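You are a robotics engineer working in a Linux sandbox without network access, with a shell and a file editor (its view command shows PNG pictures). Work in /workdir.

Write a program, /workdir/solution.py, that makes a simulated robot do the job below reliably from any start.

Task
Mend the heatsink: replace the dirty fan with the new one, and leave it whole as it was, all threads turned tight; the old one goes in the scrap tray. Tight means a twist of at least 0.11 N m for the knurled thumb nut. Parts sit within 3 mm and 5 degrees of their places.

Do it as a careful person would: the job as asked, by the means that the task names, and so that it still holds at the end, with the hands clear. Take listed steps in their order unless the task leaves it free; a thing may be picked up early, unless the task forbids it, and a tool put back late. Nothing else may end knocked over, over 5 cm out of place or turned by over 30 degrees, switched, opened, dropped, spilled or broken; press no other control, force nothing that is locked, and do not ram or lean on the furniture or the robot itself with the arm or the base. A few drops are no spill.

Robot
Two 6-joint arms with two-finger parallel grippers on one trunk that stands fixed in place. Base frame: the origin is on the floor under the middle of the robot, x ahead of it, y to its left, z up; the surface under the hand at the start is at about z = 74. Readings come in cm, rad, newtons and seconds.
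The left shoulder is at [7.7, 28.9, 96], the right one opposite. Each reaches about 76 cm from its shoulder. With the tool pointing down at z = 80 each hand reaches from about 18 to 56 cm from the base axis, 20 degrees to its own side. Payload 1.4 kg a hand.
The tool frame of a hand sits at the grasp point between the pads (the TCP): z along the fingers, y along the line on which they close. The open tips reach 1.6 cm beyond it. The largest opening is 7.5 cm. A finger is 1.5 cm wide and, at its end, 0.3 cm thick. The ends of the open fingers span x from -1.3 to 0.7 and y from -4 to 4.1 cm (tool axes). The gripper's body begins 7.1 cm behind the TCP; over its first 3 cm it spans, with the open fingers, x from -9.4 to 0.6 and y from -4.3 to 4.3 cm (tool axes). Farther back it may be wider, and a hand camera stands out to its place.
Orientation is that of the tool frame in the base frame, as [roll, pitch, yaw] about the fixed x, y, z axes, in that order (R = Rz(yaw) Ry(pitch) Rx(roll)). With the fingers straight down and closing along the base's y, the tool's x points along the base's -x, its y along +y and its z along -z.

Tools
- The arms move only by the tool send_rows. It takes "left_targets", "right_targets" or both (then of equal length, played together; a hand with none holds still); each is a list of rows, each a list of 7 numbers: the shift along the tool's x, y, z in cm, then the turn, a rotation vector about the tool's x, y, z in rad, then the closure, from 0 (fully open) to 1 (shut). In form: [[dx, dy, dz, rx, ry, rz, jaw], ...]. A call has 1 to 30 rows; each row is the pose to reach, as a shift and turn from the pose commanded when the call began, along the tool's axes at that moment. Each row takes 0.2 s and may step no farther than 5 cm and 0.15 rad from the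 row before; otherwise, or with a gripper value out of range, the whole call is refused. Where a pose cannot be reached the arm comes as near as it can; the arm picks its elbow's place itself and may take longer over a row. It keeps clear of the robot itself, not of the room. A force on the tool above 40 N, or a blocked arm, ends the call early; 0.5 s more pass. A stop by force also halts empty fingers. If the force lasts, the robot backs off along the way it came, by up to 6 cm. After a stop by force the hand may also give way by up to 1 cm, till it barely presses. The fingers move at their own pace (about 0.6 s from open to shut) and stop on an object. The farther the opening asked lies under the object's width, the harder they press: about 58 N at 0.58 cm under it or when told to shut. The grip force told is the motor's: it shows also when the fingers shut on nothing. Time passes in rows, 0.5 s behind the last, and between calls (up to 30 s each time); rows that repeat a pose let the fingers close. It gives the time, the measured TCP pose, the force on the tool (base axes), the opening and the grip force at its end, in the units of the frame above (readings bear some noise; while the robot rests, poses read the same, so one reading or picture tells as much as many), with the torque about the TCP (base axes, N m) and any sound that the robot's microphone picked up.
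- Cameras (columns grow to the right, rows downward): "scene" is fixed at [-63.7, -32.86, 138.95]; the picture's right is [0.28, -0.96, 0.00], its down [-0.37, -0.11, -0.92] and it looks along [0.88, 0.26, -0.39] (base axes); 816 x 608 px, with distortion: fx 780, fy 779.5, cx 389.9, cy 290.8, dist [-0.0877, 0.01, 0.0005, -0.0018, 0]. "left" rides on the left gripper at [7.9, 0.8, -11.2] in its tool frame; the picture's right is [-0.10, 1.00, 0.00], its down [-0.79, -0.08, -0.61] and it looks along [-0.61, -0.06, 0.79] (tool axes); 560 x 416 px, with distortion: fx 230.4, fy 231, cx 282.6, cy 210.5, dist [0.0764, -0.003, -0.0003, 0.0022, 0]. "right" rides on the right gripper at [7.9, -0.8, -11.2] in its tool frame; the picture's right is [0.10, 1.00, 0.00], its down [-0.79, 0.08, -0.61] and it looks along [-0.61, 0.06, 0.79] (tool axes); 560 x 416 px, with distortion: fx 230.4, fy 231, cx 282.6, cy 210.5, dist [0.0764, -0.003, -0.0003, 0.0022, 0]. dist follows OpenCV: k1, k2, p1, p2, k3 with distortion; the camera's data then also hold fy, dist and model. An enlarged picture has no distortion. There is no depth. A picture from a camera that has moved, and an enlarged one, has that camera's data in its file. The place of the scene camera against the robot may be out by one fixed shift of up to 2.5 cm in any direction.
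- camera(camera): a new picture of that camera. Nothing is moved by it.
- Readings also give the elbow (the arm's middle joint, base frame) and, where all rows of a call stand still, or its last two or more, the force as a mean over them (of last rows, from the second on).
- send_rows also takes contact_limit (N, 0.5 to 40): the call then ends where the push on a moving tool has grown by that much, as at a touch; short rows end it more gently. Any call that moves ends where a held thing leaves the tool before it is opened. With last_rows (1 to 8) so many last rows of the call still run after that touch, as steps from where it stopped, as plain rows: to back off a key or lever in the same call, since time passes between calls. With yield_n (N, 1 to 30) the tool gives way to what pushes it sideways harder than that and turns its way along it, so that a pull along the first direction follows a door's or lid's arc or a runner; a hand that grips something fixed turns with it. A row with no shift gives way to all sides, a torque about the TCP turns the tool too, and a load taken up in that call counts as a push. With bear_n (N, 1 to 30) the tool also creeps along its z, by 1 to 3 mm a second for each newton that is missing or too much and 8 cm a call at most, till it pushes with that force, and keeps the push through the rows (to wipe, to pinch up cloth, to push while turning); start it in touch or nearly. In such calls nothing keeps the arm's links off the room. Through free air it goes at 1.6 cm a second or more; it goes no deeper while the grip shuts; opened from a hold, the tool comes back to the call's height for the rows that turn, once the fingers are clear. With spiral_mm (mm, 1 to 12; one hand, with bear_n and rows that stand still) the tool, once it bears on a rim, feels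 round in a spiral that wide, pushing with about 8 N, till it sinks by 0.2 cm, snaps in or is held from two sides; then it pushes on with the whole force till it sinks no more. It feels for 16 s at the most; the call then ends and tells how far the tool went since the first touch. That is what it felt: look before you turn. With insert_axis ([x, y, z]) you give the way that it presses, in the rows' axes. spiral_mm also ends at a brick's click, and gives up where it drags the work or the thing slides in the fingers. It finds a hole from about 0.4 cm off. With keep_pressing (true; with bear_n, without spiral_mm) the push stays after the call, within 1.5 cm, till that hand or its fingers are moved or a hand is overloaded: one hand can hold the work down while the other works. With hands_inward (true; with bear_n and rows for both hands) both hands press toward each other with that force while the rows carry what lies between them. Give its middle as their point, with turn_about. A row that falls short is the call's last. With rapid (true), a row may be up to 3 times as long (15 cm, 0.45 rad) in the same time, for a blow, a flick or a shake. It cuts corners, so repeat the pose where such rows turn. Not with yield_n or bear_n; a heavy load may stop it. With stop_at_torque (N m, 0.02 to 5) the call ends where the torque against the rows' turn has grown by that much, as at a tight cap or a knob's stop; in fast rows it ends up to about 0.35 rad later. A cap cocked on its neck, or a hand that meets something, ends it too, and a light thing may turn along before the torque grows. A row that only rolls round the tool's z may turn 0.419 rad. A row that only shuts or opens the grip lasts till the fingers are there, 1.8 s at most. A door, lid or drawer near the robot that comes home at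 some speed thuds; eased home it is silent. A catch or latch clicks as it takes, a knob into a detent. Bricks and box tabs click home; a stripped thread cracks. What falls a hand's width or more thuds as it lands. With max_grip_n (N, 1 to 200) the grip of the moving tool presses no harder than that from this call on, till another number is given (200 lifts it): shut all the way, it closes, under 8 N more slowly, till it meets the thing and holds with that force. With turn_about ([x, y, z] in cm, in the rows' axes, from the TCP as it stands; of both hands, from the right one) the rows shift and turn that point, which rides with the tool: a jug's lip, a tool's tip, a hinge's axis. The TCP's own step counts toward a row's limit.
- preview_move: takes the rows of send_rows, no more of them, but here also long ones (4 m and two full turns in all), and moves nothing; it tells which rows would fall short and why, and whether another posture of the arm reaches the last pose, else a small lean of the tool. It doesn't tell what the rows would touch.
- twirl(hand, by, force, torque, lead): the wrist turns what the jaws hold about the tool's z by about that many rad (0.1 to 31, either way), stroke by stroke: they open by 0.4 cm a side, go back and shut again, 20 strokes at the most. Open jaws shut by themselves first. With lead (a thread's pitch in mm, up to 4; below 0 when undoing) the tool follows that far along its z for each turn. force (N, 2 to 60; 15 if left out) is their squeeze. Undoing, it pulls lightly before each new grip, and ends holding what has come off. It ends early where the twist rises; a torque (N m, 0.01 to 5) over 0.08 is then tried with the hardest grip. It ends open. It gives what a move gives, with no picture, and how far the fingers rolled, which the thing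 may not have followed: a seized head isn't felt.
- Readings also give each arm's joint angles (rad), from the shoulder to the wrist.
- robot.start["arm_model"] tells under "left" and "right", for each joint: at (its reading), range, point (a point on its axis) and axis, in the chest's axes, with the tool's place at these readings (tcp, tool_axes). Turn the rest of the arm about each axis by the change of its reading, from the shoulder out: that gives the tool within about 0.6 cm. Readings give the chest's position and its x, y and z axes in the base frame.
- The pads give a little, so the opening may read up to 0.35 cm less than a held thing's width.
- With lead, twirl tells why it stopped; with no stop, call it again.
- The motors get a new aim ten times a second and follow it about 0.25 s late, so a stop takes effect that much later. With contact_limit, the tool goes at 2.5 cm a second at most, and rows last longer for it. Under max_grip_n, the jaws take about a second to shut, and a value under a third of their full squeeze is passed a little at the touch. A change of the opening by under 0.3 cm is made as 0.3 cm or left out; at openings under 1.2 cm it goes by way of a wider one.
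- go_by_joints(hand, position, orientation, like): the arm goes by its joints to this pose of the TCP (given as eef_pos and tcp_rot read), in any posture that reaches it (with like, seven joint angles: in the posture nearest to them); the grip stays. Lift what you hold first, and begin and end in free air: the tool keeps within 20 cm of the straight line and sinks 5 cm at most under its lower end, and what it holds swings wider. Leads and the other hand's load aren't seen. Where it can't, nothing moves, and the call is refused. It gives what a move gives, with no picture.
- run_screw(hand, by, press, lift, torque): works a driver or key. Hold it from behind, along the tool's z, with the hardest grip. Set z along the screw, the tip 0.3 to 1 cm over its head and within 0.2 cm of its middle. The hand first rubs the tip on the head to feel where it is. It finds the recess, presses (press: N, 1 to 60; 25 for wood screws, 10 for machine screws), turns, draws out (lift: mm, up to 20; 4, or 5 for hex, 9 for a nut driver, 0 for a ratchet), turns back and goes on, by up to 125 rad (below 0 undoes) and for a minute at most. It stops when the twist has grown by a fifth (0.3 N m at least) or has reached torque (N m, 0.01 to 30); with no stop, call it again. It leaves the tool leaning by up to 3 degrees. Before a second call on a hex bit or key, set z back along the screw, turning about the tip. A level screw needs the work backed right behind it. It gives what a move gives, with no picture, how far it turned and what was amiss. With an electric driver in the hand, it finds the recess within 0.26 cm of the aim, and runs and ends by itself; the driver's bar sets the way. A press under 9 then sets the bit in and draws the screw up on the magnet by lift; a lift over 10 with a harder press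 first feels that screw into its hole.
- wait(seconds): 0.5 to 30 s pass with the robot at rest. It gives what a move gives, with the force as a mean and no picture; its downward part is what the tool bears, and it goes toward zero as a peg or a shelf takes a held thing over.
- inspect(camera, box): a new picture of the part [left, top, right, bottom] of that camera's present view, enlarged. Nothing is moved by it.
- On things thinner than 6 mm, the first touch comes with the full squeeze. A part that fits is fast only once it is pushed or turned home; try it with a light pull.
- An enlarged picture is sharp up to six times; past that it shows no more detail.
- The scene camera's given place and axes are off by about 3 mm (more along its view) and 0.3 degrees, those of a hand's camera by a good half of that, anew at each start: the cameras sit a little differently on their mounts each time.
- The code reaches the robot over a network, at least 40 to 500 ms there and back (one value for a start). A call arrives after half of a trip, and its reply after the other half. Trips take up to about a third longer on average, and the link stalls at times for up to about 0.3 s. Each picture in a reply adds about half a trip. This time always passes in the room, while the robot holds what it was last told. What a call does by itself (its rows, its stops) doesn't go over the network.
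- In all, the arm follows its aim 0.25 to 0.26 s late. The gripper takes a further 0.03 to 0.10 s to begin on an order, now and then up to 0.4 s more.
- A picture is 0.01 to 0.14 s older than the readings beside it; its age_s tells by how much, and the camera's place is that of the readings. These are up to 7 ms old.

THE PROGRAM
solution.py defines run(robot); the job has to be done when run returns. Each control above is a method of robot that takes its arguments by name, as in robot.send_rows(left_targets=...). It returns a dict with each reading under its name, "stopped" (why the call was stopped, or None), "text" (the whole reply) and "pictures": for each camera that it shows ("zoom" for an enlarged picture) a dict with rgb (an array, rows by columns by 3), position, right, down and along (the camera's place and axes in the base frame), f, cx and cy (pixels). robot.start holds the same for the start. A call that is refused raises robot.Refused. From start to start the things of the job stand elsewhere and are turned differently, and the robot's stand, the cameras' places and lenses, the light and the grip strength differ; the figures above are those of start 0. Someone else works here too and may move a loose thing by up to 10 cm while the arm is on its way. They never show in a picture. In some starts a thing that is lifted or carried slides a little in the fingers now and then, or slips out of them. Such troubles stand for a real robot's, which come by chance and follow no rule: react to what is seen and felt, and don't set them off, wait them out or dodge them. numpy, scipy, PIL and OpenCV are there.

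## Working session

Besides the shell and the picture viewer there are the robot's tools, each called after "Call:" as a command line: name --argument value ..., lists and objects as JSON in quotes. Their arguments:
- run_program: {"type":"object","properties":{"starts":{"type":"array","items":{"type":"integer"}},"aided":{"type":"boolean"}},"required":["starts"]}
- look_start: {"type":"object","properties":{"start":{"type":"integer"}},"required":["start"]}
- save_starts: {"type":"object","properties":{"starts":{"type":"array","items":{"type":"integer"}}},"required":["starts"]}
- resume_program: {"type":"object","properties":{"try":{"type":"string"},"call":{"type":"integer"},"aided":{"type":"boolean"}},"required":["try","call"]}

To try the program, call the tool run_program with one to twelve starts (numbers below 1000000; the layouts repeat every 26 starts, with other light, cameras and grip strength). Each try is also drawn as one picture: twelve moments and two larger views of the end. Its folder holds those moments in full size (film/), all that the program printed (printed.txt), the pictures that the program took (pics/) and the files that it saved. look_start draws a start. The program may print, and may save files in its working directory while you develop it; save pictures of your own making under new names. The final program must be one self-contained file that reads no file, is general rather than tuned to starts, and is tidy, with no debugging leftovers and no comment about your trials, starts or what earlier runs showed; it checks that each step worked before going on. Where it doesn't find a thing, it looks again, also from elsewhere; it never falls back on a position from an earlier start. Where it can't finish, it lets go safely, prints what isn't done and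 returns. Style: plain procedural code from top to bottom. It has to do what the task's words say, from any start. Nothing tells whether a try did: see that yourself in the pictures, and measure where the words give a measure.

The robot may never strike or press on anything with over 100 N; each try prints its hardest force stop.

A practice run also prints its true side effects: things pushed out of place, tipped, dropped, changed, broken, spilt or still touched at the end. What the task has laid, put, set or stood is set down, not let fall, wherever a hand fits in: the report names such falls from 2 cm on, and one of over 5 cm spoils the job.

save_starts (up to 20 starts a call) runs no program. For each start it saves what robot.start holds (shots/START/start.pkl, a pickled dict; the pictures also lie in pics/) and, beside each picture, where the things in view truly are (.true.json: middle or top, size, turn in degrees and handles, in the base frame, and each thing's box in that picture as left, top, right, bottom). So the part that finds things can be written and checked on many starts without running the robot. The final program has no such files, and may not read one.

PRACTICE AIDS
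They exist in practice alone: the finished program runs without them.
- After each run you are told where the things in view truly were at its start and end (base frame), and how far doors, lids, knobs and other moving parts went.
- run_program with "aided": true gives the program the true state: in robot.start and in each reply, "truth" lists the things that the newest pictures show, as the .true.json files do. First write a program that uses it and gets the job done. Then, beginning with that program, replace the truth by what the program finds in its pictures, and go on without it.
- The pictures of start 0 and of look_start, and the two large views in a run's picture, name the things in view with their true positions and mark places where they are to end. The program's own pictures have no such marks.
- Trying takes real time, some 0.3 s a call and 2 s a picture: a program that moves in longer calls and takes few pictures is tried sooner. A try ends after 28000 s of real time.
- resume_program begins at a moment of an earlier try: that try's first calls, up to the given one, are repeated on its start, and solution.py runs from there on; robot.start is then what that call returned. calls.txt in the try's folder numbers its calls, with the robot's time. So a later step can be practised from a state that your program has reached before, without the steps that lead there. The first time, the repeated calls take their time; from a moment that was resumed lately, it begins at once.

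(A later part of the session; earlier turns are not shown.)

```bash
cd /workdir; cat > summ.py <<'E'
import json,pickle,glob,numpy as np
for s in range(32):
    th={}
    for c in ['scene','left','right']:
        for t in json.load(open(f'shots/{s}/pics/000_{c}.true.json'))['things']:
            th[(t['name'],tuple(t.get('centre',t.get('top'))))]=t
    d=pickle.load(open(f'shots/{s}/start.pkl','rb'))
    print('==',s,d['left_eef_pos'],d['right_eef_pos'],d['chest position'], d['scene']['position'] if 'scene' in d else '')
    for k,t in sorted(th.items()):
        if 'moves' in t: continue
        print('    ',t['name'],t.get('centre',t.get('top')),t.get('size'),t.get('yaw'),t.get('tilt'),t.get('foot_top_z'))
E
python3 summ.py | head -250
```

```text
== 0 [31.32, 11.48, 98.55] [29.81, -14.95, 98.49] [-0.02, -0.01, 95.98] 
     cool scrap [49.8, 13.1, 74.4] [12.4, 11.4] -135.0 None None
     copper heatsink [38.2, -1.4, 78.9] [16.0, 13.0, 9.8] -135.0 0 [74.0, 83.8]
     dirty fan [38.2, -1.4, 81.0] [6.0, 6.0, 2.5] -135.0 0 [79.8, 82.3]
     dust filter [38.2, -1.4, 82.6] [6.0, 6.0, 0.7] -135.0 0 [82.3, 83.0]
     knurled thumb nut [38.2, -4.9, 84.1] [1.8, 1.8, 2.0] -135.0 0 [83.1, 85.1]
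     knurled thumb nut [38.2, 2.1, 84.1] [1.8, 1.8, 2.0] -135.0 0 [83.1, 85.1]
     leaflet [58.7, -33.9, 87.3] [42.0, 19.3, 26.5] -141.0 0 [74.0, 100.5]
     new fan [20.5, -9.7, 75.2] [6.0, 6.0, 2.5] -87.0 0 [74.0, 76.5]
     ribbed parts rest [33.6, -19.4, 74.6] [9.0, 18.0, 1.2] -135.0 0 [74.0, 75.2]
     scrap tray [49.8, 13.1, 75.7] [13.0, 12.0, 3.5] -135.0 0 [74.0, 77.5]
     wire guard [38.2, -1.4, 83.4] [5.9, 5.9, 0.8] -135.0 0 [83.0, 83.8]
== 1 [28.71, 17.02, 100.74] [26.9, -4.53, 100.92] [-0.0, 0.0, 96.01] 
     cool scrap [60.5, 23.7, 74.4] [12.4, 11.4] -135.0 None None
     copper heatsink [48.8, 9.2, 78.9] [16.0, 13.0, 9.8] -135.0 0 [74.0, 83.8]
     dirty fan [48.8, 9.2, 81.0] [6.0, 6.0, 2.5] -135.0 0 [79.8, 82.3]
     dust filter [48.8, 9.2, 82.6] [6.0, 6.0, 0.7] -135.0 0 [82.3, 83.0]
     knurled thumb nut [48.8, 5.7, 84.1] [1.8, 1.8, 2.0] -135.0 0 [83.1, 85.1]
     knurled thumb nut [48.8, 12.7, 84.1] [1.8, 1.8, 2.0] -135.0 0 [83.1, 85.1]
     new fan [29.9, 1.9, 75.2] [6.0, 6.0, 2.5] 8.0 0 [74.0, 76.5]
     ribbed parts rest [44.2, -8.8, 74.6] [9.0, 18.0, 1.2] -135.0 0 [74.0, 75.2]
     scrap tray [60.5, 23.7, 75.7] [13.0, 12.0, 3.5] -135.0 0 [74.0, 77.5]
     wire guard [48.8, 9.2, 83.4] [5.9, 5.9, 0.8] -135.0 0 [83.0, 83.8]
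== 2 [33.65, 20.93, 98.48] [26.89, -4.52, 98.42] [0.0, 0.0, 96.02] 
     cool scrap [60.5, 23.7, 74.4] [12.4, 11.4] -135.0 None None
     copper heatsink [48.8, 9.2, 78.9] [16.0, 13.0, 9.8] -135.0 0 [74.0, 83.8]
     dirty fan [48.8, 9.2, 81.0] [6.0, 6.0, 2.5] -135.0 0 [79.8, 82.3]
     dust filter [48.8, 9.2, 82.6] [6.0, 6.0, 0.7] -135.0 0 [82.3, 83.0]
     knurled thumb nut [48.8, 5.7, 84.1] [1.8, 1.8, 2.0] -135.0 0 [83.1, 85.1]
     knurled thumb nut [48.8, 12.7, 84.1] [1.8, 1.8, 2.0] -135.0 0 [83.1, 85.1]
     new fan [32.8, 0.5, 75.2] [6.0, 6.0, 2.5] 69.0 0 [74.0, 76.5]
     ribbed parts rest [44.2, -8.8, 74.6] [9.0, 18.0, 1.2] -135.0 0 [74.0, 75.2]
     scrap tray [60.5, 23.7, 75.7] [13.0, 12.0, 3.5] -135.0 0 [74.0, 77.5]
     wire guard [48.8, 9.2, 83.4] [5.9, 5.9, 0.8] -135.0 0 [83.0, 83.8]
== 3 [31.12, 11.93, 98.49] [29.89, -14.82, 98.51] [0.01, 0.02, 96.01] 
     cool scrap [53.4, 9.6, 74.4] [12.4, 11.4] -135.0 None None
     copper heatsink [41.7, -4.9, 78.9] [16.0, 13.0, 9.8] -135.0 0 [74.0, 83.8]
     dirty fan [41.7, -4.9, 81.0] [6.0, 6.0, 2.5] -135.0 0 [79.8, 82.3]
     dust filter [41.7, -4.9, 82.6] [6.0, 6.0, 0.7] -135.0 0 [82.3, 83.0]
     knurled thumb nut [41.7, -8.5, 84.1] [1.8, 1.8, 2.0] -135.0 0 [83.1, 85.1]
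     knurled thumb nut [41.7, -1.4, 84.1] [1.8, 1.8, 2.0] -135.0 0 [83.1, 85.1]
     leaflet [69.7, -30.3, 87.3] [42.0, 19.3, 26.5] -130.0 0 [74.0, 100.5]
     new fan [22.9, -13.7, 75.2] [6.0, 6.0, 2.5] 98.0 0 [74.0, 76.5]
     ribbed parts rest [37.1, -23.0, 74.6] [9.0, 18.0, 1.2] -135.0 0 [74.0, 75.2]
     scrap tray [53.4, 9.6, 75.7] [13.0, 12.0, 3.5] -135.0 0 [74.0, 77.5]
     wire guard [41.7, -4.9, 83.4] [5.9, 5.9, 0.8] -135.0 0 [83.0, 83.8]
== 4 [27.35, 2.15, 98.57] [27.72, -18.75, 101.62] [-0.02, 0.01, 96.04] 
     cool scrap [60.5, 2.5, 74.4] [12.4, 11.4] -135.0 None None
     copper heatsink [48.8, -12.0, 78.9] [16.0, 13.0, 9.8] -135.0 0 [74.0, 83.8]
     dirty fan [48.8, -12.0, 81.0] [6.0, 6.0, 2.5] -135.0 0 [79.8, 82.3]
     dust filter [48.8, -12.0, 82.6] [6.0, 6.0, 0.7] -135.0 0 [82.3, 83.0]
     knurled thumb nut [48.8, -15.6, 84.1] [1.8, 1.8, 2.0] -135.0 0 [83.1, 85.1]
     knurled thumb nut [48.8, -8.5, 84.1] [1.8, 1.8, 2.0] -135.0 0 [83.1, 85.1]
     new fan [29.0, -19.4, 75.2] [6.0, 6.0, 2.5] -148.0 0 [74.0, 76.5]
     ribbed parts rest [44.2, -30.1, 74.6] [9.0, 18.0, 1.2] -135.0 0 [74.0, 75.2]
     scrap tray [60.5, 2.5, 75.7] [13.0, 12.0, 3.5] -135.0 0 [74.0, 77.5]
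     wire guard [48.8, -12.0, 83.4] [5.9, 5.9, 0.8] -135.0 0 [83.0, 83.8]
== 5 [29.95, 15.07, 98.51] [31.87, -10.44, 98.49] [0.0, 0.0, 96.0] 
     cool scrap [56.9, 13.1, 74.4] [12.4, 11.4] -135.0 None None
     copper heatsink [45.3, -1.4, 78.9] [16.0, 13.0, 9.8] -135.0 0 [74.0, 83.8]
     dirty fan [45.3, -1.4, 81.0] [6.0, 6.0, 2.5] -135.0 0 [79.8, 82.3]
     dust filter [45.3, -1.4, 82.6] [6.0, 6.0, 0.7] -135.0 0 [82.3, 83.0]
     knurled thumb nut [45.3, -4.9, 84.1] [1.8, 1.8, 2.0] -135.0 0 [83.1, 85.1]
     knurled thumb nut [45.3, 2.1, 84.1] [1.8, 1.8, 2.0] -135.0 0 [83.1, 85.1]
     leaflet [65.7, -27.5, 87.3] [42.0, 19.3, 26.5] -135.0 0 [74.0, 100.5]
     new fan [29.7, -9.4, 75.2] [6.0, 6.0, 2.5] -19.0 0 [74.0, 76.5]
     ribbed parts rest [40.7, -19.4, 74.6] [9.0, 18.0, 1.2] -135.0 0 [74.0, 75.2]
     scrap tray [56.9, 13.1, 75.7] [13.0, 12.0, 3.5] -135.0 0 [74.0, 77.5]
     wire guard [45.3, -1.4, 83.4] [5.9, 5.9, 0.8] -135.0 0 [83.0, 83.8]
== 6 [29.34, 15.81, 102.36] [29.69, -14.49, 101.63] [0.0, 0.02, 95.99] 
     cool scrap [49.9, 13.1, 74.4] [12.4, 11.4] -135.0 None None
     copper heatsink [38.2, -1.4, 78.9] [16.0, 13.0, 9.8] -135.0 0 [74.0, 83.8]
     dirty fan [38.2, -1.4, 81.0] [6.0, 6.0, 2.5] -135.0 0 [79.8, 82.3]
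     dust filter [38.2, -1.4, 82.6] [6.0, 6.0, 0.7] -135.0 0 [82.3, 83.0]
     knurled thumb nut [38.2, -4.9, 84.1] [1.8, 1.8, 2.0] -135.0 0 [83.1, 85.1]
     knurled thumb nut [38.2, 2.1, 84.1] [1.8, 1.8, 2.0] -135.0 0 [83.1, 85.1]
     new fan [23.5, -5.9, 75.2] [6.0, 6.0, 2.5] -145.0 0 [74.0, 76.5]
     ribbed parts rest [33.6, -19.4, 74.6] [9.0, 18.0, 1.2] -135.0 0 [74.0, 75.2]
     scrap tray [49.9, 13.1, 75.7] [13.0, 12.0, 3.5] -135.0 0 [74.0, 77.5]
     wire guard [38.2, -1.4, 83.4] [5.9, 5.9, 0.8] -135.0 0 [83.0, 83.8]
== 7 [29.92, 14.57, 98.48] [25.12, -10.51, 102.51] [-0.02, 0.02, 95.97] 
     cool scrap [49.8, 13.1, 74.4] [12.4, 11.4] -135.0 None None
     copper heatsink [38.2, -1.4, 78.9] [16.0, 13.0, 9.8] -135.0 0 [74.0, 83.8]
     dirty fan [38.2, -1.4, 81.0] [6.0, 6.0, 2.5] -135.0 0 [79.8, 82.3]
     dust filter [38.2, -1.4, 82.6] [6.0, 6.0, 0.7] -135.0 0 [82.3, 83.0]
     knurled thumb nut [38.2, -4.9, 84.1] [1.8, 1.8, 2.0] -135.0 0 [83.1, 85.1]
     knurled thumb nut [38.2, 2.1, 84.1] [1.8, 1.8, 2.0] -135.0 0 [83.1, 85.1]
     new fan [19.5, -11.9, 75.2] [6.0, 6.0, 2.5] -116.0 0 [74.0, 76.5]
     ribbed parts rest [33.6, -19.4, 74.6] [9.0, 18.0, 1.2] -135.0 0 [74.0, 75.2]
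     scrap tray [49.8, 13.1, 75.7] [13.0, 12.0, 3.5] -135.0 0 [74.0, 77.5]
     wire guard [38.2, -1.4, 83.4] [5.9, 5.9, 0.8] -135.0 0 [83.0, 83.8]
== 8 [29.2, 16.22, 101.83] [31.53, -10.87, 98.5] [0.0, 0.0, 96.0] 
     cool scrap [53.4, 16.6, 74.4] [12.4, 11.4] -135.0 None None
     copper heatsink [41.7, 2.1, 78.9] [16.0, 13.0, 9.8] -135.0 0 [74.0, 83.8]
     dirty fan [41.7, 2.1, 81.0] [6.0, 6.0, 2.5] -135.0 0 [79.8, 82.3]
     dust filter [41.7, 2.1, 82.6] [6.0, 6.0, 0.7] -135.0 0 [82.3, 83.0]
     knurled thumb nut [41.7, -1.4, 84.1] [1.8, 1.8, 2.0] -135.0 0 [83.1, 85.1]
     knurled thumb nut [41.7, 5.7, 84.1] [1.8, 1.8, 2.0] -135.0 0 [83.1, 85.1]
     leaflet [72.4, -15.3, 87.3] [42.0, 19.3, 26.5] -143.0 0 [74.0, 100.5]
     new fan [25.4, -2.7, 75.2] [6.0, 6.0, 2.5] -25.0 0 [74.0, 76.5]
     ribbed parts rest [37.1, -15.9, 74.6] [9.0, 18.0, 1.2] -135.0 0 [74.0, 75.2]
     scrap tray [53.4, 16.6, 75.7] [13.0, 12.0, 3.5] -135.0 0 [74.0, 77.5]
     wire guard [41.7, 2.1, 83.4] [5.9, 5.9, 0.8] -135.0 0 [83.0, 83.8]
== 9 [27.06, 4.54, 98.54] [29.17, -16.44, 103.1] [-0.01, 0.01, 96.02] 
     cool scrap [56.9, 6.0, 74.4] [12.4, 11.4] -135.0 None None
     copper heatsink [45.3, -8.5, 78.9] [16.0, 13.0, 9.8] -135.0 0 [74.0, 83.8]
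     dirty fan [45.3, -8.5, 81.0] [6.0, 6.0, 2.5] -135.0 0 [79.8, 82.3]
     dust filter [45.3, -8.5, 82.6] [6.0, 6.0, 0.7] -135.0 0 [82.3, 83.0]
     knurled thumb nut [45.3, -12.0, 84.1] [1.8, 1.8, 2.0] -135.0 0 [83.1, 85.1]
     knurled thumb nut [45.3, -4.9, 84.1] [1.8, 1.8, 2.0] -135.0 0 [83.1, 85.1]
     new fan [26.9, -15.5, 75.2] [6.0, 6.0, 2.5] 131.0 0 [74.0, 76.5]
     ribbed parts rest [40.7, -26.5, 74.6] [9.0, 18.0, 1.2] -135.0 0 [74.0, 75.2]
     scrap tray [56.9, 6.0, 75.7] [13.0, 12.0, 3.5] -135.0 0 [74.0, 77.5]
     wire guard [45.3, -8.5, 83.4] [5.9, 5.9, 0.8] -135.0 0 [83.0, 83.8]
== 10 [26.92, 20.17, 103.3] [27.08, -4.43, 100.93] [0.01, 0.0, 96.0] 
     cool scrap [56.9, 20.2, 74.4] [12.4, 11.4] -135.0 None None
     copper heatsink [45.3, 5.7, 78.9] [16.0, 13.0, 9.8] -135.0 0 [74.0, 83.8]
     dirty fan [45.3, 5.7, 81.0] [6.0, 6.0, 2.5] -135.0 0 [79.8, 82.3]
     dust filter [45.3, 5.7, 82.6] [6.0, 6.0, 0.7] -135.0 0 [82.3, 83.0]
     knurled thumb nut [45.3, 2.1, 84.1] [1.8, 1.8, 2.0] -135.0 0 [83.1, 85.1]
     knurled thumb nut [45.3, 9.2, 84.1] [1.8, 1.8, 2.0] -135.0 0 [83.1, 85.1]
     new fan [30.5, 0.9, 75.2] [6.0, 6.0, 2.5] 121.0 0 [74.0, 76.5]
     ribbed parts rest [40.7, -12.4, 74.6] [9.0, 18.0, 1.2] -135.0 0 [74.0, 75.2]
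     scrap tray [56.9, 20.2, 75.7] [13.0, 12.0, 3.5] -135.0 0 [74.0, 77.5]
     wire guard [45.3, 5.7, 83.4] [5.9, 5.9, 0.8] -135.0 0 [83.0, 83.8]
== 11 [26.79, 4.35, 98.56] [27.94, -18.31, 101.85] [-0.02, -0.01, 96.0] 
     cool scrap [60.5, 2.5, 74.4] [12.4, 11.4] -135.0 None None
     copper heatsink [48.8, -12.0, 78.9] [16.0, 13.0, 9.8] -135.0 0 [74.0, 83.8]
     dirty fan [48.8, -12.0, 81.0] [6.0, 6.0, 2.5] -135.0 0 [79.8, 82.3]
     dust filter [48.8, -12.0, 82.6] [6.0, 6.0, 0.7] -135.0 0 [82.3, 83.0]
     knurled thumb nut [48.8, -15.6, 84.1] [1.8, 1.8, 2.0] -135.0 0 [83.1, 85.1]
     knurled thumb nut [48.8, -8.5, 84.1] [1.8, 1.8, 2.0] -135.0 0 [83.1, 85.1]
     new fan [33.5, -15.9, 75.2] [6.0, 6.0, 2.5] 44.0 0 [74.0, 76.5]
     ribbed parts rest [44.2, -30.1, 74.6] [9.0, 18.0, 1.2] -135.0 0 [74.0, 75.2]
     scrap tray [60.5, 2.5, 75.7] [13.0, 12.0, 3.5] -135.0 0 [74.0, 77.5]
     wire guard [48.8, -12.0, 83.4] [5.9, 5.9, 0.8] -135.0 0 [83.0, 83.8]
== 12 [31.4, 10.35, 98.68] [30.67, -13.19, 98.5] [-0.02, -0.02, 96.0] 
     cool scrap [49.8, 13.1, 74.4] [12.4, 11.4] -135.0 None None
     copper heatsink [38.2, -1.4, 78.9] [16.0, 13.0, 9.8] -135.0 0 [74.0, 83.8]
     dirty fan [38.2, -1.4, 81.0] [6.0, 6.0, 2.5] -135.0 0 [79.8, 82.3]
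     dust filter [38.2, -1.4, 82.6] [6.0, 6.0, 0.7] -135.0 0 [82.3, 83.0]
     knurled thumb nut [38.2, -4.9, 84.1] [1.8, 1.8, 2.0] -135.0 0 [83.1, 85.1]
     knurled thumb nut [38.2, 2.1, 84.1] [1.8, 1.8, 2.0] -135.0 0 [83.1, 85.1]
     leaflet [68.8, -19.3, 87.3] [42.0, 19.3, 26.5] -126.0 0 [74.0, 100.5]
     new fan [21.1, -5.9, 75.2] [6.0, 6.0, 2.5] -68.0 0 [74.0, 76.5]
     ribbed parts rest [33.6, -19.4, 74.6] [9.0, 18.0, 1.2] -135.0 0 [74.0, 75.2]
     scrap tray [49.8, 13.1, 75.7] [13.0, 12.0, 3.5] -135.0 0 [74.0, 77.5]
     wire guard [38.2, -1.4, 83.4] [5.9, 5.9, 0.8] -135.0 0 [83.0, 83.8]
== 13 [26.71, 6.25, 98.47] [29.64, -15.5, 98.49] [-0.0, 0.0, 95.99] 
     cool scrap [56.9, 6.0, 74.4] [12.4, 11.4] -135.0 None None
     copper heatsink [45.3, -8.5, 78.9] [16.0, 13.0, 9.8] -135.0 0 [74.0, 83.8]
     dirty fan [45.3, -8.5, 81.0] [6.0, 6.0, 2.5] -135.0 0 [79.8, 82.3]
     dust filter [45.3, -8.5, 82.6] [6.0, 6.0, 0.7] -135.0 0 [82.3, 83.0]
     knurled thumb nut [45.3, -12.0, 84.1] [1.8, 1.8, 2.0] -135.0 0 [83.1, 85.1]
     knurled thumb nut [45.3, -4.9, 84.1] [1.8, 1.8, 2.0] -135.0 0 [83.1, 85.1]
     leaflet [65.7, -37.3, 87.3] [42.0, 19.3, 26.5] -143.0 0 [74.0, 100.5]
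     new fan [30.8, -13.4, 75.2] [6.0, 6.0, 2.5] -34.0 0 [74.0, 76.5]
     ribbed parts rest [40.7, -26.5, 74.6] [9.0, 18.0, 1.2] -135.0 0 [74.0, 75.2]
     scrap tray [56.9, 6.0, 75.7] [13.0, 12.0, 3.5] -135.0 0 [74.0, 77.5]
     wire guard [45.3, -8.5, 83.4] [5.9, 5.9, 0.8] -135.0 0 [83.0, 83.8]
== 14 [32.64, 22.34, 98.53] [25.91, -8.31, 101.22] [-0.0, 0.01, 96.0] 
     cool scrap [56.9, 20.2, 74.4] [12.4, 11.4] -135.0 None None
     copper heatsink [45.3, 5.7, 78.9] [16.0, 13.0, 9.8] -135.0 0 [74.0, 83.8]
     dirty fan [45.3, 5.7, 81.0] [6.0, 6.0, 2.5] -135.0 0 [79.8, 82.3]
     dust filter [45.3, 5.7, 82.6] [6.0, 6.0, 0.7] -135.0 0 [82.3, 83.0]
     knurled thumb nut [45.3, 2.1, 84.1] [1.8, 1.8, 2.0] -135.0 0 [83.1, 85.1]
     knurled thumb nut [45.3, 9.2, 84.1] [1.8, 1.8, 2.0] -135.0 0 [83.1, 85.1]
     new fan [24.2, -5.7, 75.2] [6.0, 6.0, 2.5] -159.0 0 [74.0, 76.5]
     ribbed parts rest [40.7, -12.4, 74.6] [9.0, 18.0, 1.2] -135.0 0 [74.0, 75.2]
     scrap tray [56.9, 20.2, 75.7] [13.0, 12.0, 3.5] -135.0 0 [74.0, 77.5]
     wire guard [45.3, 5.7, 83.4] [5.9, 5.9, 0.8] -135.0 0 [83.0, 83.8]
== 15 [27.28, 2.48, 98.56] [28.99, -26.44, 98.51] [-0.02, -0.01, 96.02] 
     cool scrap [56.9, -1.1, 74.4] [12.4, 11.4] -135.0 None None
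     copper heatsink [45.3, -15.6, 78.9] [16.0, 13.0, 9.8] -135.0 0 [74.0, 83.8]
     dirty fan [45.3, -15.6, 81.0] [6.0, 6.0, 2.5] -135.0 0 [79.8, 82.3]
     dust filter [45.3, -15.6, 82.6] [6.0, 6.0, 0.7] -135.0 0 [82.3, 83.0]
     knurled thumb nut [45.3, -19.1, 84.1] [1.8, 1.8, 2.0] -135.0 0 [83.1, 85.1]
     knurled thumb nut [45.3, -12.0, 84.1] [1.8, 1.8, 2.0] -135.0 0 [83.1, 85.1]
     leaflet [68.5, -41.4, 87.3] [42.0, 19.3, 26.5] -131.0 0 [74.0, 100.5]
     new fan [27.5, -21.1, 75.2] [6.0, 6.0, 2.5] -49.0 0 [74.0, 76.5]
     ribbed parts rest [40.7, -33.6, 74.6] [9.0, 18.0, 1.2] -135.0 0 [74.0, 75.2]
     scrap tray [56.9, -1.1, 75.7] [13.0, 12.0, 3.5] -135.0 0 [74.0, 77.5]
     wire guard [45.3, -15.6, 83.4] [5.9, 5.9, 0.8] -135.0 0 [83.0, 83.8]
== 16 [30.69, 13.77, 98.51] [31.44, -11.69, 98.49] [0.0, -0.01, 95.99] 
     cool scrap [49.8, 13.1, 74.4] [12.4, 11.4] -135.0 None None
     copper heatsink [38.2, -1.4, 78.9] [16.0, 13.0, 9.8] -135.0 0 [74.0, 83.8]
     dirty fan [38.2, -1.4, 81.0] [6.0, 6.0, 2.5] -135.0 0 [79.8, 82.3]
     dust filter [38.2, -1.4, 82.6] [6.0, 6.0, 0.7] -135.0 0 [82.3, 83.0]
     knurled thumb nut [38.2, -4.9, 84.1] [1.8, 1.8, 2.0] -135.0 0 [83.1, 85.1]
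     knurled thumb nut [38.2, 2.1, 84.1] [1.8, 1.8, 2.0] -135.0 0 [83.1, 85.1]
     leaflet [69.8, -18.5, 87.3] [42.0, 19.3, 26.5] -125.0 0 [74.0, 100.5]
     new fan [20.7, -7.3, 75.2] [6.0, 6.0, 2.5] -130.0 0 [74.0, 76.5]
     ribbed parts rest [33.6, -19.4, 74.6] [9.0, 18.0, 1.2] -135.0 0 [74.0, 75.2]
     scrap tray [49.8, 13.1, 75.7] [13.0, 12.0, 3.5] -135.0 0 [74.0, 77.5]
     wire guard [38.2, -1.4, 83.4] [5.9, 5.9, 0.8] -135.0 0 [83.0, 83.8]
== 17 [30.46, 13.83, 98.52] [30.69, -13.12, 98.48] [-0.02, 0.01, 95.98] 
     cool scrap [56.9, 13.1, 74.4] [12.4, 11.4] -135.0 None None
     copper heatsink [45.3, -1.4, 78.9] [16.0, 13.0, 9.8] -135.0 0 [74.0, 83.8]
     dirty fan [45.3, -1.4, 81.0] [6.0, 6.0, 2.5] -135.0 0 [79.8, 82.3]
     dust filter [45.3, -1.4, 82.6] [6.0, 6.0, 0.7] -135.0 0 [82.3, 83.0]
     knurled thumb nut [45.3, -4.9, 84.1] [1.8, 1.8, 2.0] -135.0 0 [83.1, 85.1]
     new fan [27.9, -5.2, 75.2] [6.0, 6.0, 2.5] -51.0 0 [74.0, 76.5]
     ribbed parts rest [40.7, -19.4, 74.6] [9.0, 18.0, 1.2] -135.0 0 [74.0, 75.2]
     scrap tray [56.9, 13.1, 75.7] [13.0, 12.0, 3.5] -135.0 0 [74.0, 77.5]
     wire guard [45.3, -1.4, 83.4] [5.9, 5.9, 0.8] -135.0 0 [83.0, 83.8]
== 18 [27.16, 1.65, 98.6] [32.67, -22.22, 98.51] [-0.0, 0.0, 96.0] 
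     cool scrap [53.4, 2.5, 74.4] [12.4, 11.4] -135.0 None None
     copper heatsink [41.7, -12.0, 78.9] [16.0, 13.0, 9.8] -135.0 0 [74.0, 83.8]
     dirty fan [41.7, -12.0, 81.0] [6.0, 6.0, 2.5] -135.0 0 [79.8, 82.3]
     dust filter [41.7, -12.0, 82.6] [6.0, 6.0, 0.7] -135.0 0 [82.3, 83.0]
     knurled thumb nut [41.7, -15.6, 84.1] [1.8, 1.8, 2.0] -135.0 0 [83.1, 85.1]
     knurled thumb nut [41.7, -8.5, 84.1] [1.8, 1.8, 2.0] -135.0 0 [83.1, 85.1]
     leaflet [66.5, -17.1, 87.3] [42.0, 19.3, 26.5] -131.0 0 [74.0, 100.5]
     new fan [21.6, -22.0, 75.2] [6.0, 6.0, 2.5] 116.0 0 [74.0, 76.5]
     ribbed parts rest [37.1, -30.1, 74.6] [9.0, 18.0, 1.2] -135.0 0 [74.0, 75.2]
     scrap tray [53.4, 2.5, 75.7] [13.0, 12.0, 3.5] -135.0 0 [74.0, 77.5]
     wire guard [41.7, -12.0, 83.4] [5.9, 5.9, 0.8] -135.0 0 [83.0, 83.8]
== 19 [29.66, 15.34, 102.55] [30.46, -12.66, 98.6] [-0.01, 0.0, 95.99] 
     cool scrap [56.9, 13.1, 74.4] [12.4, 11.4] -135.0 None None
     copper heatsink [45.3, -1.4, 78.9] [16.0, 13.0, 9.8] -135.0 0 [74.0, 83.8]
     dirty fan [45.3, -1.4, 81.0] [6.0, 6.0, 2.5] -135.0 0 [79.8, 82.3]
     dust filter [45.3, -1.4, 82.6] [6.0, 6.0, 0.7] -135.0 0 [82.3, 83.0]
     knurled thumb nut [45.3, -4.9, 84.1] [1.8, 1.8, 2.0] -135.0 0 [83.1, 85.1]
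     knurled thumb nut [45.3, 2.1, 84.1] [1.8, 1.8, 2.0] -135.0 0 [83.1, 85.1]
     leaflet [62.4, -32.9, 87.3] [42.0, 19.3, 26.5] -140.0 0 [74.0, 100.5]
     new fan [27.3, -12.2, 75.2] [6.0, 6.0, 2.5] 137.0 0 [74.0, 76.5]
     ribbed parts rest [40.7, -19.4, 74.6] [9.0, 18.0, 1.2] -135.0 0 [74.0, 75.2]
     scrap tray [56.9, 13.1, 75.7] [13.0, 12.0, 3.5] -135.0 0 [74.0, 77.5]
     wire guard [45.3, -1.4, 83.4] [5.9, 5.9, 0.8] -135.0 0 [83.0, 83.8]
== 20 [26.43, 6.5, 98.54] [31.46, -23.89, 98.49] [-0.02, 0.02, 96.0] 
     cool scrap [56.9, 6.0, 74.4] [12.4, 11.4] -135.0 None None
     copper heatsink [45.3, -8.5, 78.9] [16.0, 13.0, 9.8] -135.0 0 [74.0, 83.8]
     dirty fan [45.3, -8.5, 81.0] [6.0, 6.0, 2.5] -135.0 0 [79.8, 82.3]
     dust filter [45.3, -8.5, 82.6] [6.0, 6.0, 0.7] -135.0 0 [82.3, 83.0]
     knurled thumb nut [45.3, -12.0, 84.1] [1.8, 1.8, 2.0] -135.0 0 [83.1, 85.1]
     knurled thumb nut [45.3, -4.9, 84.1] [1.8, 1.8, 2.0] -135.0 0 [83.1, 85.1]
     new fan [27.8, -17.3, 75.2] [6.0, 6.0, 2.5] -138.0 0 [74.0, 76.5]
     ribbed parts rest [40.7, -26.5, 74.6] [9.0, 18.0, 1.2] -135.0 0 [74.0, 75.2]
     scrap tray [56.9, 6.0, 75.7] [13.0, 12.0, 3.5] -135.0 0 [74.0, 77.5]
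     wire guard [45.3, -8.5, 83.4] [5.9, 5.9, 0.8] -135.0 0 [83.0, 83.8]
== 21 [31.46, 11.11, 98.51] [31.42, -11.73, 98.52] [0.02, 0.0, 96.01] 
     cool scrap [49.9, 13.1, 74.4] [12.4, 11.4] -135.0 None None
     copper heatsink [38.2, -1.4, 78.9] [16.0, 13.0, 9.8] -135.0 0 [74.0, 83.8]
     dirty fan [38.2, -1.4, 81.0] [6.0, 6.0, 2.5] -135.0 0 [79.8, 82.3]
     dust filter [38.2, -1.4, 82.6] [6.0, 6.0, 0.7] -135.0 0 [82.3, 83.0]
     knurled thumb nut [38.2, -4.9, 84.1] [1.8, 1.8, 2.0] -135.0 0 [83.1, 85.1]
     knurled thumb nut [38.2, 2.1, 84.1] [1.8, 1.8, 2.0] -135.0 0 [83.1, 85.1]
     leaflet [61.2, -21.0, 87.3] [42.0, 19.3, 26.5] -135.0 0 [74.0, 100.5]
     new fan [23.2, -7.6, 75.2] [6.0, 6.0, 2.5] 139.0 0 [74.0, 76.5]
     ribbed parts rest [33.6, -19.4, 74.6] [9.0, 18.0, 1.2] -135.0 0 [74.0, 75.2]Exception ignored on flushing sys.stdout:
BrokenPipeError: [Errno 32] Broken pipe
```

```bash
cd /workdir; cat > summ2.py <<'E'
import json,pickle,glob,numpy as np
for s in range(32):
    th={}
    for c in ['scene','left','right']:
        for t in json.load(open(f'shots/{s}/pics/000_{c}.true.json'))['things']:
            th[t['name']]=t
    h=np.array(th['copper heatsink']['centre'])
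    f=th.get('new fan')
    print(s,h[:2],th['copper heatsink']['yaw'],'fan',f and np.round(np.array(f['centre'])-h,1)[:2],f and f['yaw'],f and f['centre'][:2],'leaf',th.get('leaflet',{}).get('centre'),th.get('leaflet',{}).get('yaw'), [n for n in th if n not in ['new fan','dust filter','wire guard','knurled thumb nut','dirty fan','cool scrap','ribbed parts rest','copper heatsink','scrap tray','leaflet'] and 'brown parts box ' not in n])
E
python3 summ2.py
python3 -c "
import cv2,numpy as np
ims=[cv2.resize(cv2.imread(f'shots/{s}/pics/000_scene.png'),(612,456)) for s in range(0,9)]
cv2.imwrite('m1.png',np.vstack([np.hstack(ims[i*3:i*3+3]) for i in range(3)]))
ims=[cv2.imread(f'shots/{s}/pics/000_{c}.png') for s in range(0,6) for c in ['right','left']]
cv2.imwrite('m2.png',np.vstack([np.hstack(ims[i*4:i*4+4]) for i in range(3)]))
"
```

```text
0 [38.2 -1.4] -135.0 fan [-17.7  -8.3] -87.0 [20.5, -9.7] leaf [58.7, -33.9, 87.3] -141.0 []
1 [48.8  9.2] -135.0 fan [-18.9  -7.3] 8.0 [29.9, 1.9] leaf None None []
2 [48.8  9.2] -135.0 fan [-16.   -8.7] 69.0 [32.8, 0.5] leaf None None []
3 [41.7 -4.9] -135.0 fan [-18.8  -8.8] 98.0 [22.9, -13.7] leaf [69.7, -30.3, 87.3] -130.0 []
4 [ 48.8 -12. ] -135.0 fan [-19.8  -7.4] -148.0 [29.0, -19.4] leaf None None []
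5 [45.3 -1.4] -135.0 fan [-15.6  -8. ] -19.0 [29.7, -9.4] leaf [65.7, -27.5, 87.3] -135.0 []
6 [38.2 -1.4] -135.0 fan [-14.7  -4.5] -145.0 [23.5, -5.9] leaf None None []
7 [38.2 -1.4] -135.0 fan [-18.7 -10.5] -116.0 [19.5, -11.9] leaf None None []
8 [41.7  2.1] -135.0 fan [-16.3  -4.8] -25.0 [25.4, -2.7] leaf [72.4, -15.3, 87.3] -143.0 []
9 [45.3 -8.5] -135.0 fan [-18.4  -7. ] 131.0 [26.9, -15.5] leaf None None []
10 [45.3  5.7] -135.0 fan [-14.8  -4.8] 121.0 [30.5, 0.9] leaf None None []
11 [ 48.8 -12. ] -135.0 fan [-15.3  -3.9] 44.0 [33.5, -15.9] leaf None None []
12 [38.2 -1.4] -135.0 fan [-17.1  -4.5] -68.0 [21.1, -5.9] leaf [68.8, -19.3, 87.3] -126.0 []
13 [45.3 -8.5] -135.0 fan [-14.5  -4.9] -34.0 [30.8, -13.4] leaf [65.7, -37.3, 87.3] -143.0 []
14 [45.3  5.7] -135.0 fan [-21.1 -11.4] -159.0 [24.2, -5.7] leaf None None []
15 [ 45.3 -15.6] -135.0 fan [-17.8  -5.5] -49.0 [27.5, -21.1] leaf [68.5, -41.4, 87.3] -131.0 []
16 [38.2 -1.4] -135.0 fan [-17.5  -5.9] -130.0 [20.7, -7.3] leaf [69.8, -18.5, 87.3] -125.0 []
17 [45.3 -1.4] -135.0 fan [-17.4  -3.8] -51.0 [27.9, -5.2] leaf None None []
18 [ 41.7 -12. ] -135.0 fan [-20.1 -10. ] 116.0 [21.6, -22.0] leaf [66.5, -17.1, 87.3] -131.0 []
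19 [45.3 -1.4] -135.0 fan [-18.  -10.8] 137.0 [27.3, -12.2] leaf [62.4, -32.9, 87.3] -140.0 []
20 [45.3 -8.5] -135.0 fan [-17.5  -8.8] -138.0 [27.8, -17.3] leaf None None []
21 [38.2 -1.4] -135.0 fan [-15.   -6.2] 139.0 [23.2, -7.6] leaf [61.2, -21.0, 87.3] -135.0 []
22 [45.3  5.7] -135.0 fan [-20.1 -10.4] 52.0 [25.2, -4.7] leaf None None []
23 [ 45.3 -15.5] -135.0 fan [-16.2  -2.9] -141.0 [29.1, -18.4] leaf [61.9, -47.7, 87.3] -124.0 []
24 [ 41.7 -12. ] -135.0 fan [-16.4  -7.1] -67.0 [25.3, -19.1] leaf [68.2, -34.9, 87.3] -129.0 []
25 [41.7 -4.9] -135.0 fan [-21.1  -9.2] 1.0 [20.6, -14.1] leaf [67.2, -29.2, 87.3] -136.0 []
26 [38.2 -1.4] -135.0 fan [-17.7  -8.3] -87.0 [20.5, -9.7] leaf [58.7, -33.9, 87.3] -141.0 []
27 [48.8  9.2] -135.0 fan [-18.9  -7.3] 8.0 [29.9, 1.9] leaf None None []
28 [48.8  9.2] -135.0 fan [-16.   -8.7] 69.0 [32.8, 0.5] leaf None None []
29 [41.7 -4.9] -135.0 fan [-18.8  -8.8] 98.0 [22.9, -13.7] leaf [69.7, -30.3, 87.3] -130.0 []
30 [ 48.8 -12. ] -135.0 fan [-19.8  -7.4] -148.0 [29.0, -19.4] leaf None None []
31 [45.3 -1.4] -135.0 fan [-15.6  -8. ] -19.0 [29.7, -9.4] leaf [65.7, -27.5, 87.3] -135.0 []
```

View /workdir/m1.png

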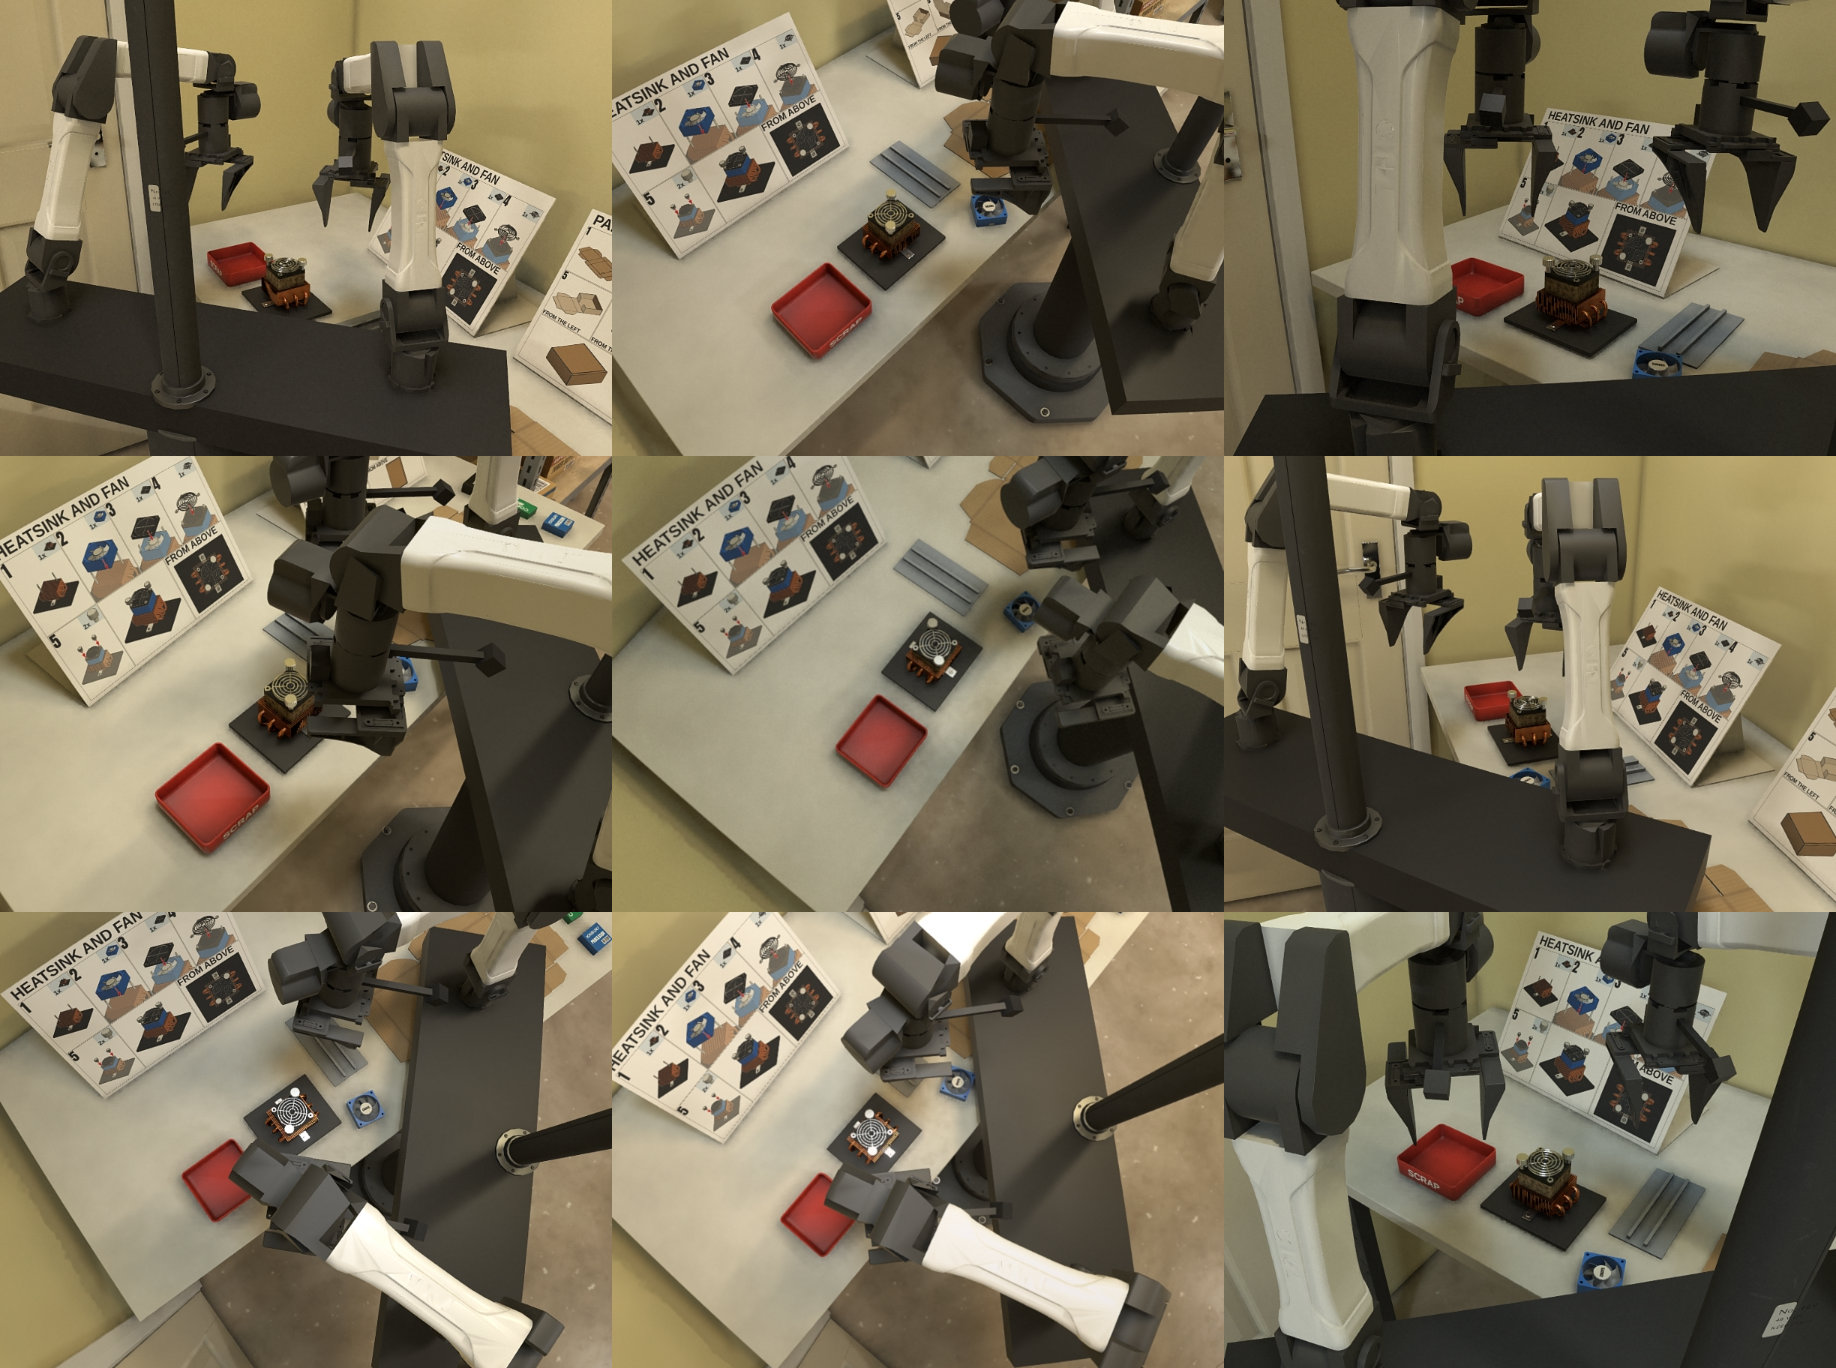

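View /workdir/m2.png

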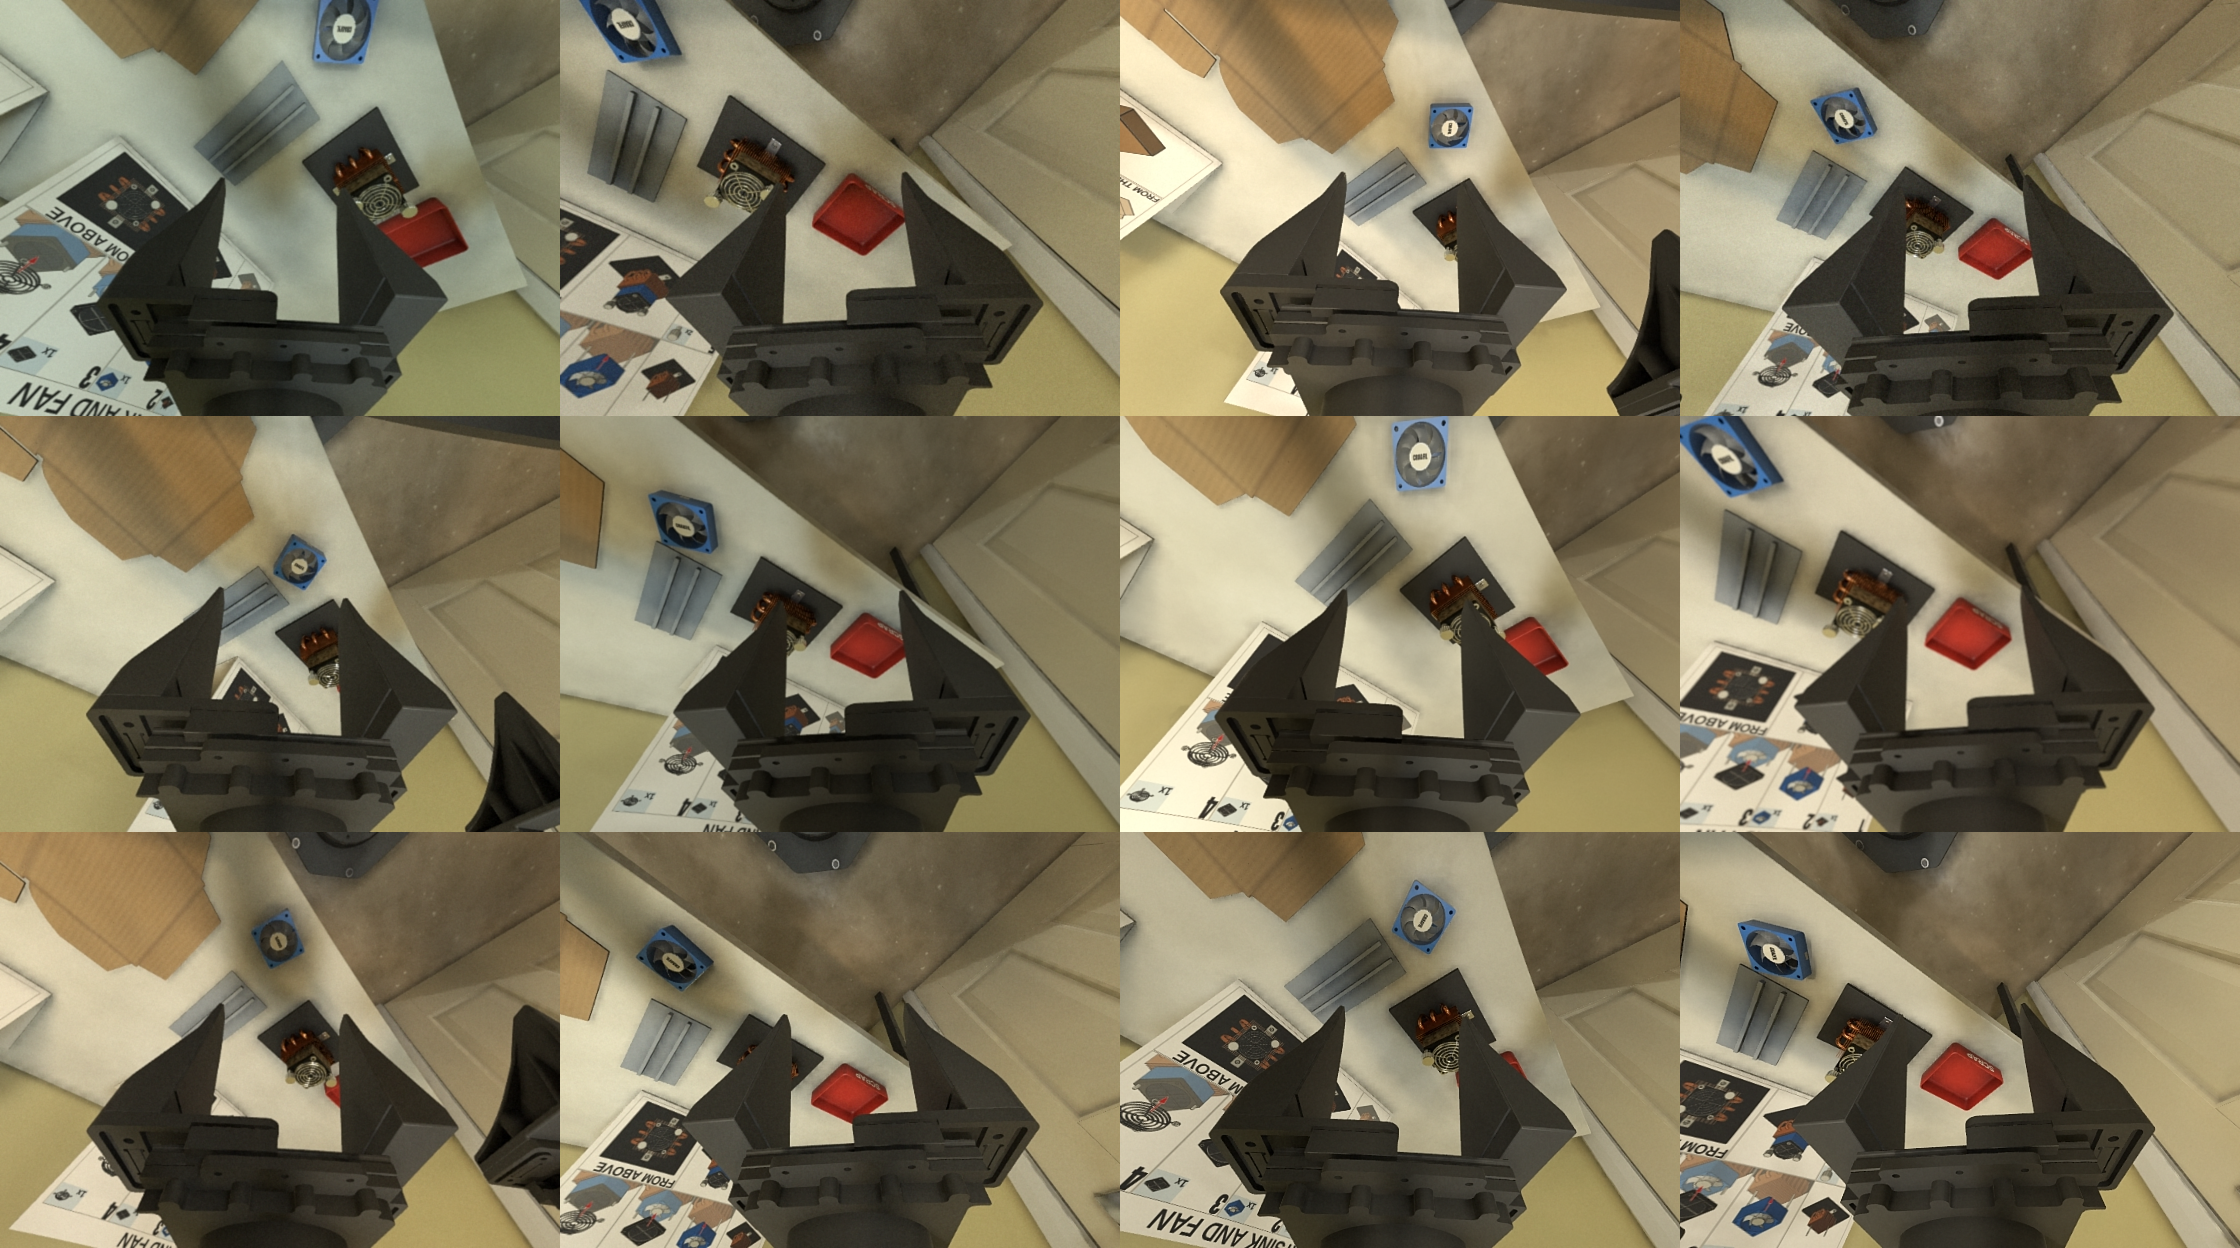

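```bash
cd /workdir; cat > solution.py <<'E'
import numpy as np, cv2, pickle
from scipy.spatial.transform import Rotation as Rot

def down(yaw):
    return Rot.from_euler('z', yaw, degrees=True).as_matrix() @ np.diag([-1., 1, -1])

def run(robot):
    th = {t['name']: t for t in robot.start['truth']} if isinstance(robot.start['truth'], list) else None
    print(type(robot.start['truth']), str(robot.start['truth'])[:600])
    print(dir(robot))
    r = robot.inspect(camera='scene', box=[0, 10, 320, 350])
    print(r['text']); print({k: (v.shape if k == 'rgb' else v) for k, v in r['pictures']['zoom'].items()})
    for b in ([0,100,110,210],[60,70,170,180],[140,40,250,150],[200,60,320,230],[0,220,120,340],[100,170,220,290]):
        r = robot.inspect(camera='scene', box=b)
    h = np.array(th['copper heatsink']['centre'])
    def go(p, R):
        r = robot.go_by_joints(hand='right', position=list(map(float, p)), orientation=list(map(float, Rot.from_matrix(R).as_euler('xyz'))))
        print('GO', p, '\n', r['text'])
        return r
    r = robot.go_by_joints(hand='left', position=[30, 35, 100], orientation=[3.1416, 0, 3.1416])
    print(r['text'])
    for yaw, z in ((0, 92), (45, 90), (90, 90), (-45, 90), (0, 88)):
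        try:
            go([h[0], h[1], z], down(yaw))
        except robot.Refused as e:
            print('refused', e); continue
        r = robot.camera(camera='right')
        print(r['text'])
        r = robot.inspect(camera='right', box=[190, 60, 380, 250])
        print({k: (v.shape if k == 'rgb' else v) for k, v in r['pictures']['zoom'].items()})
        print(r.get('truth'))
    r = robot.send_rows(right_targets=[[0,0,-1,0,0,0,0.5]]*3)
    print(r['text'], r.keys(), r['pictures'].keys())
E
```

```text
(no output)
```

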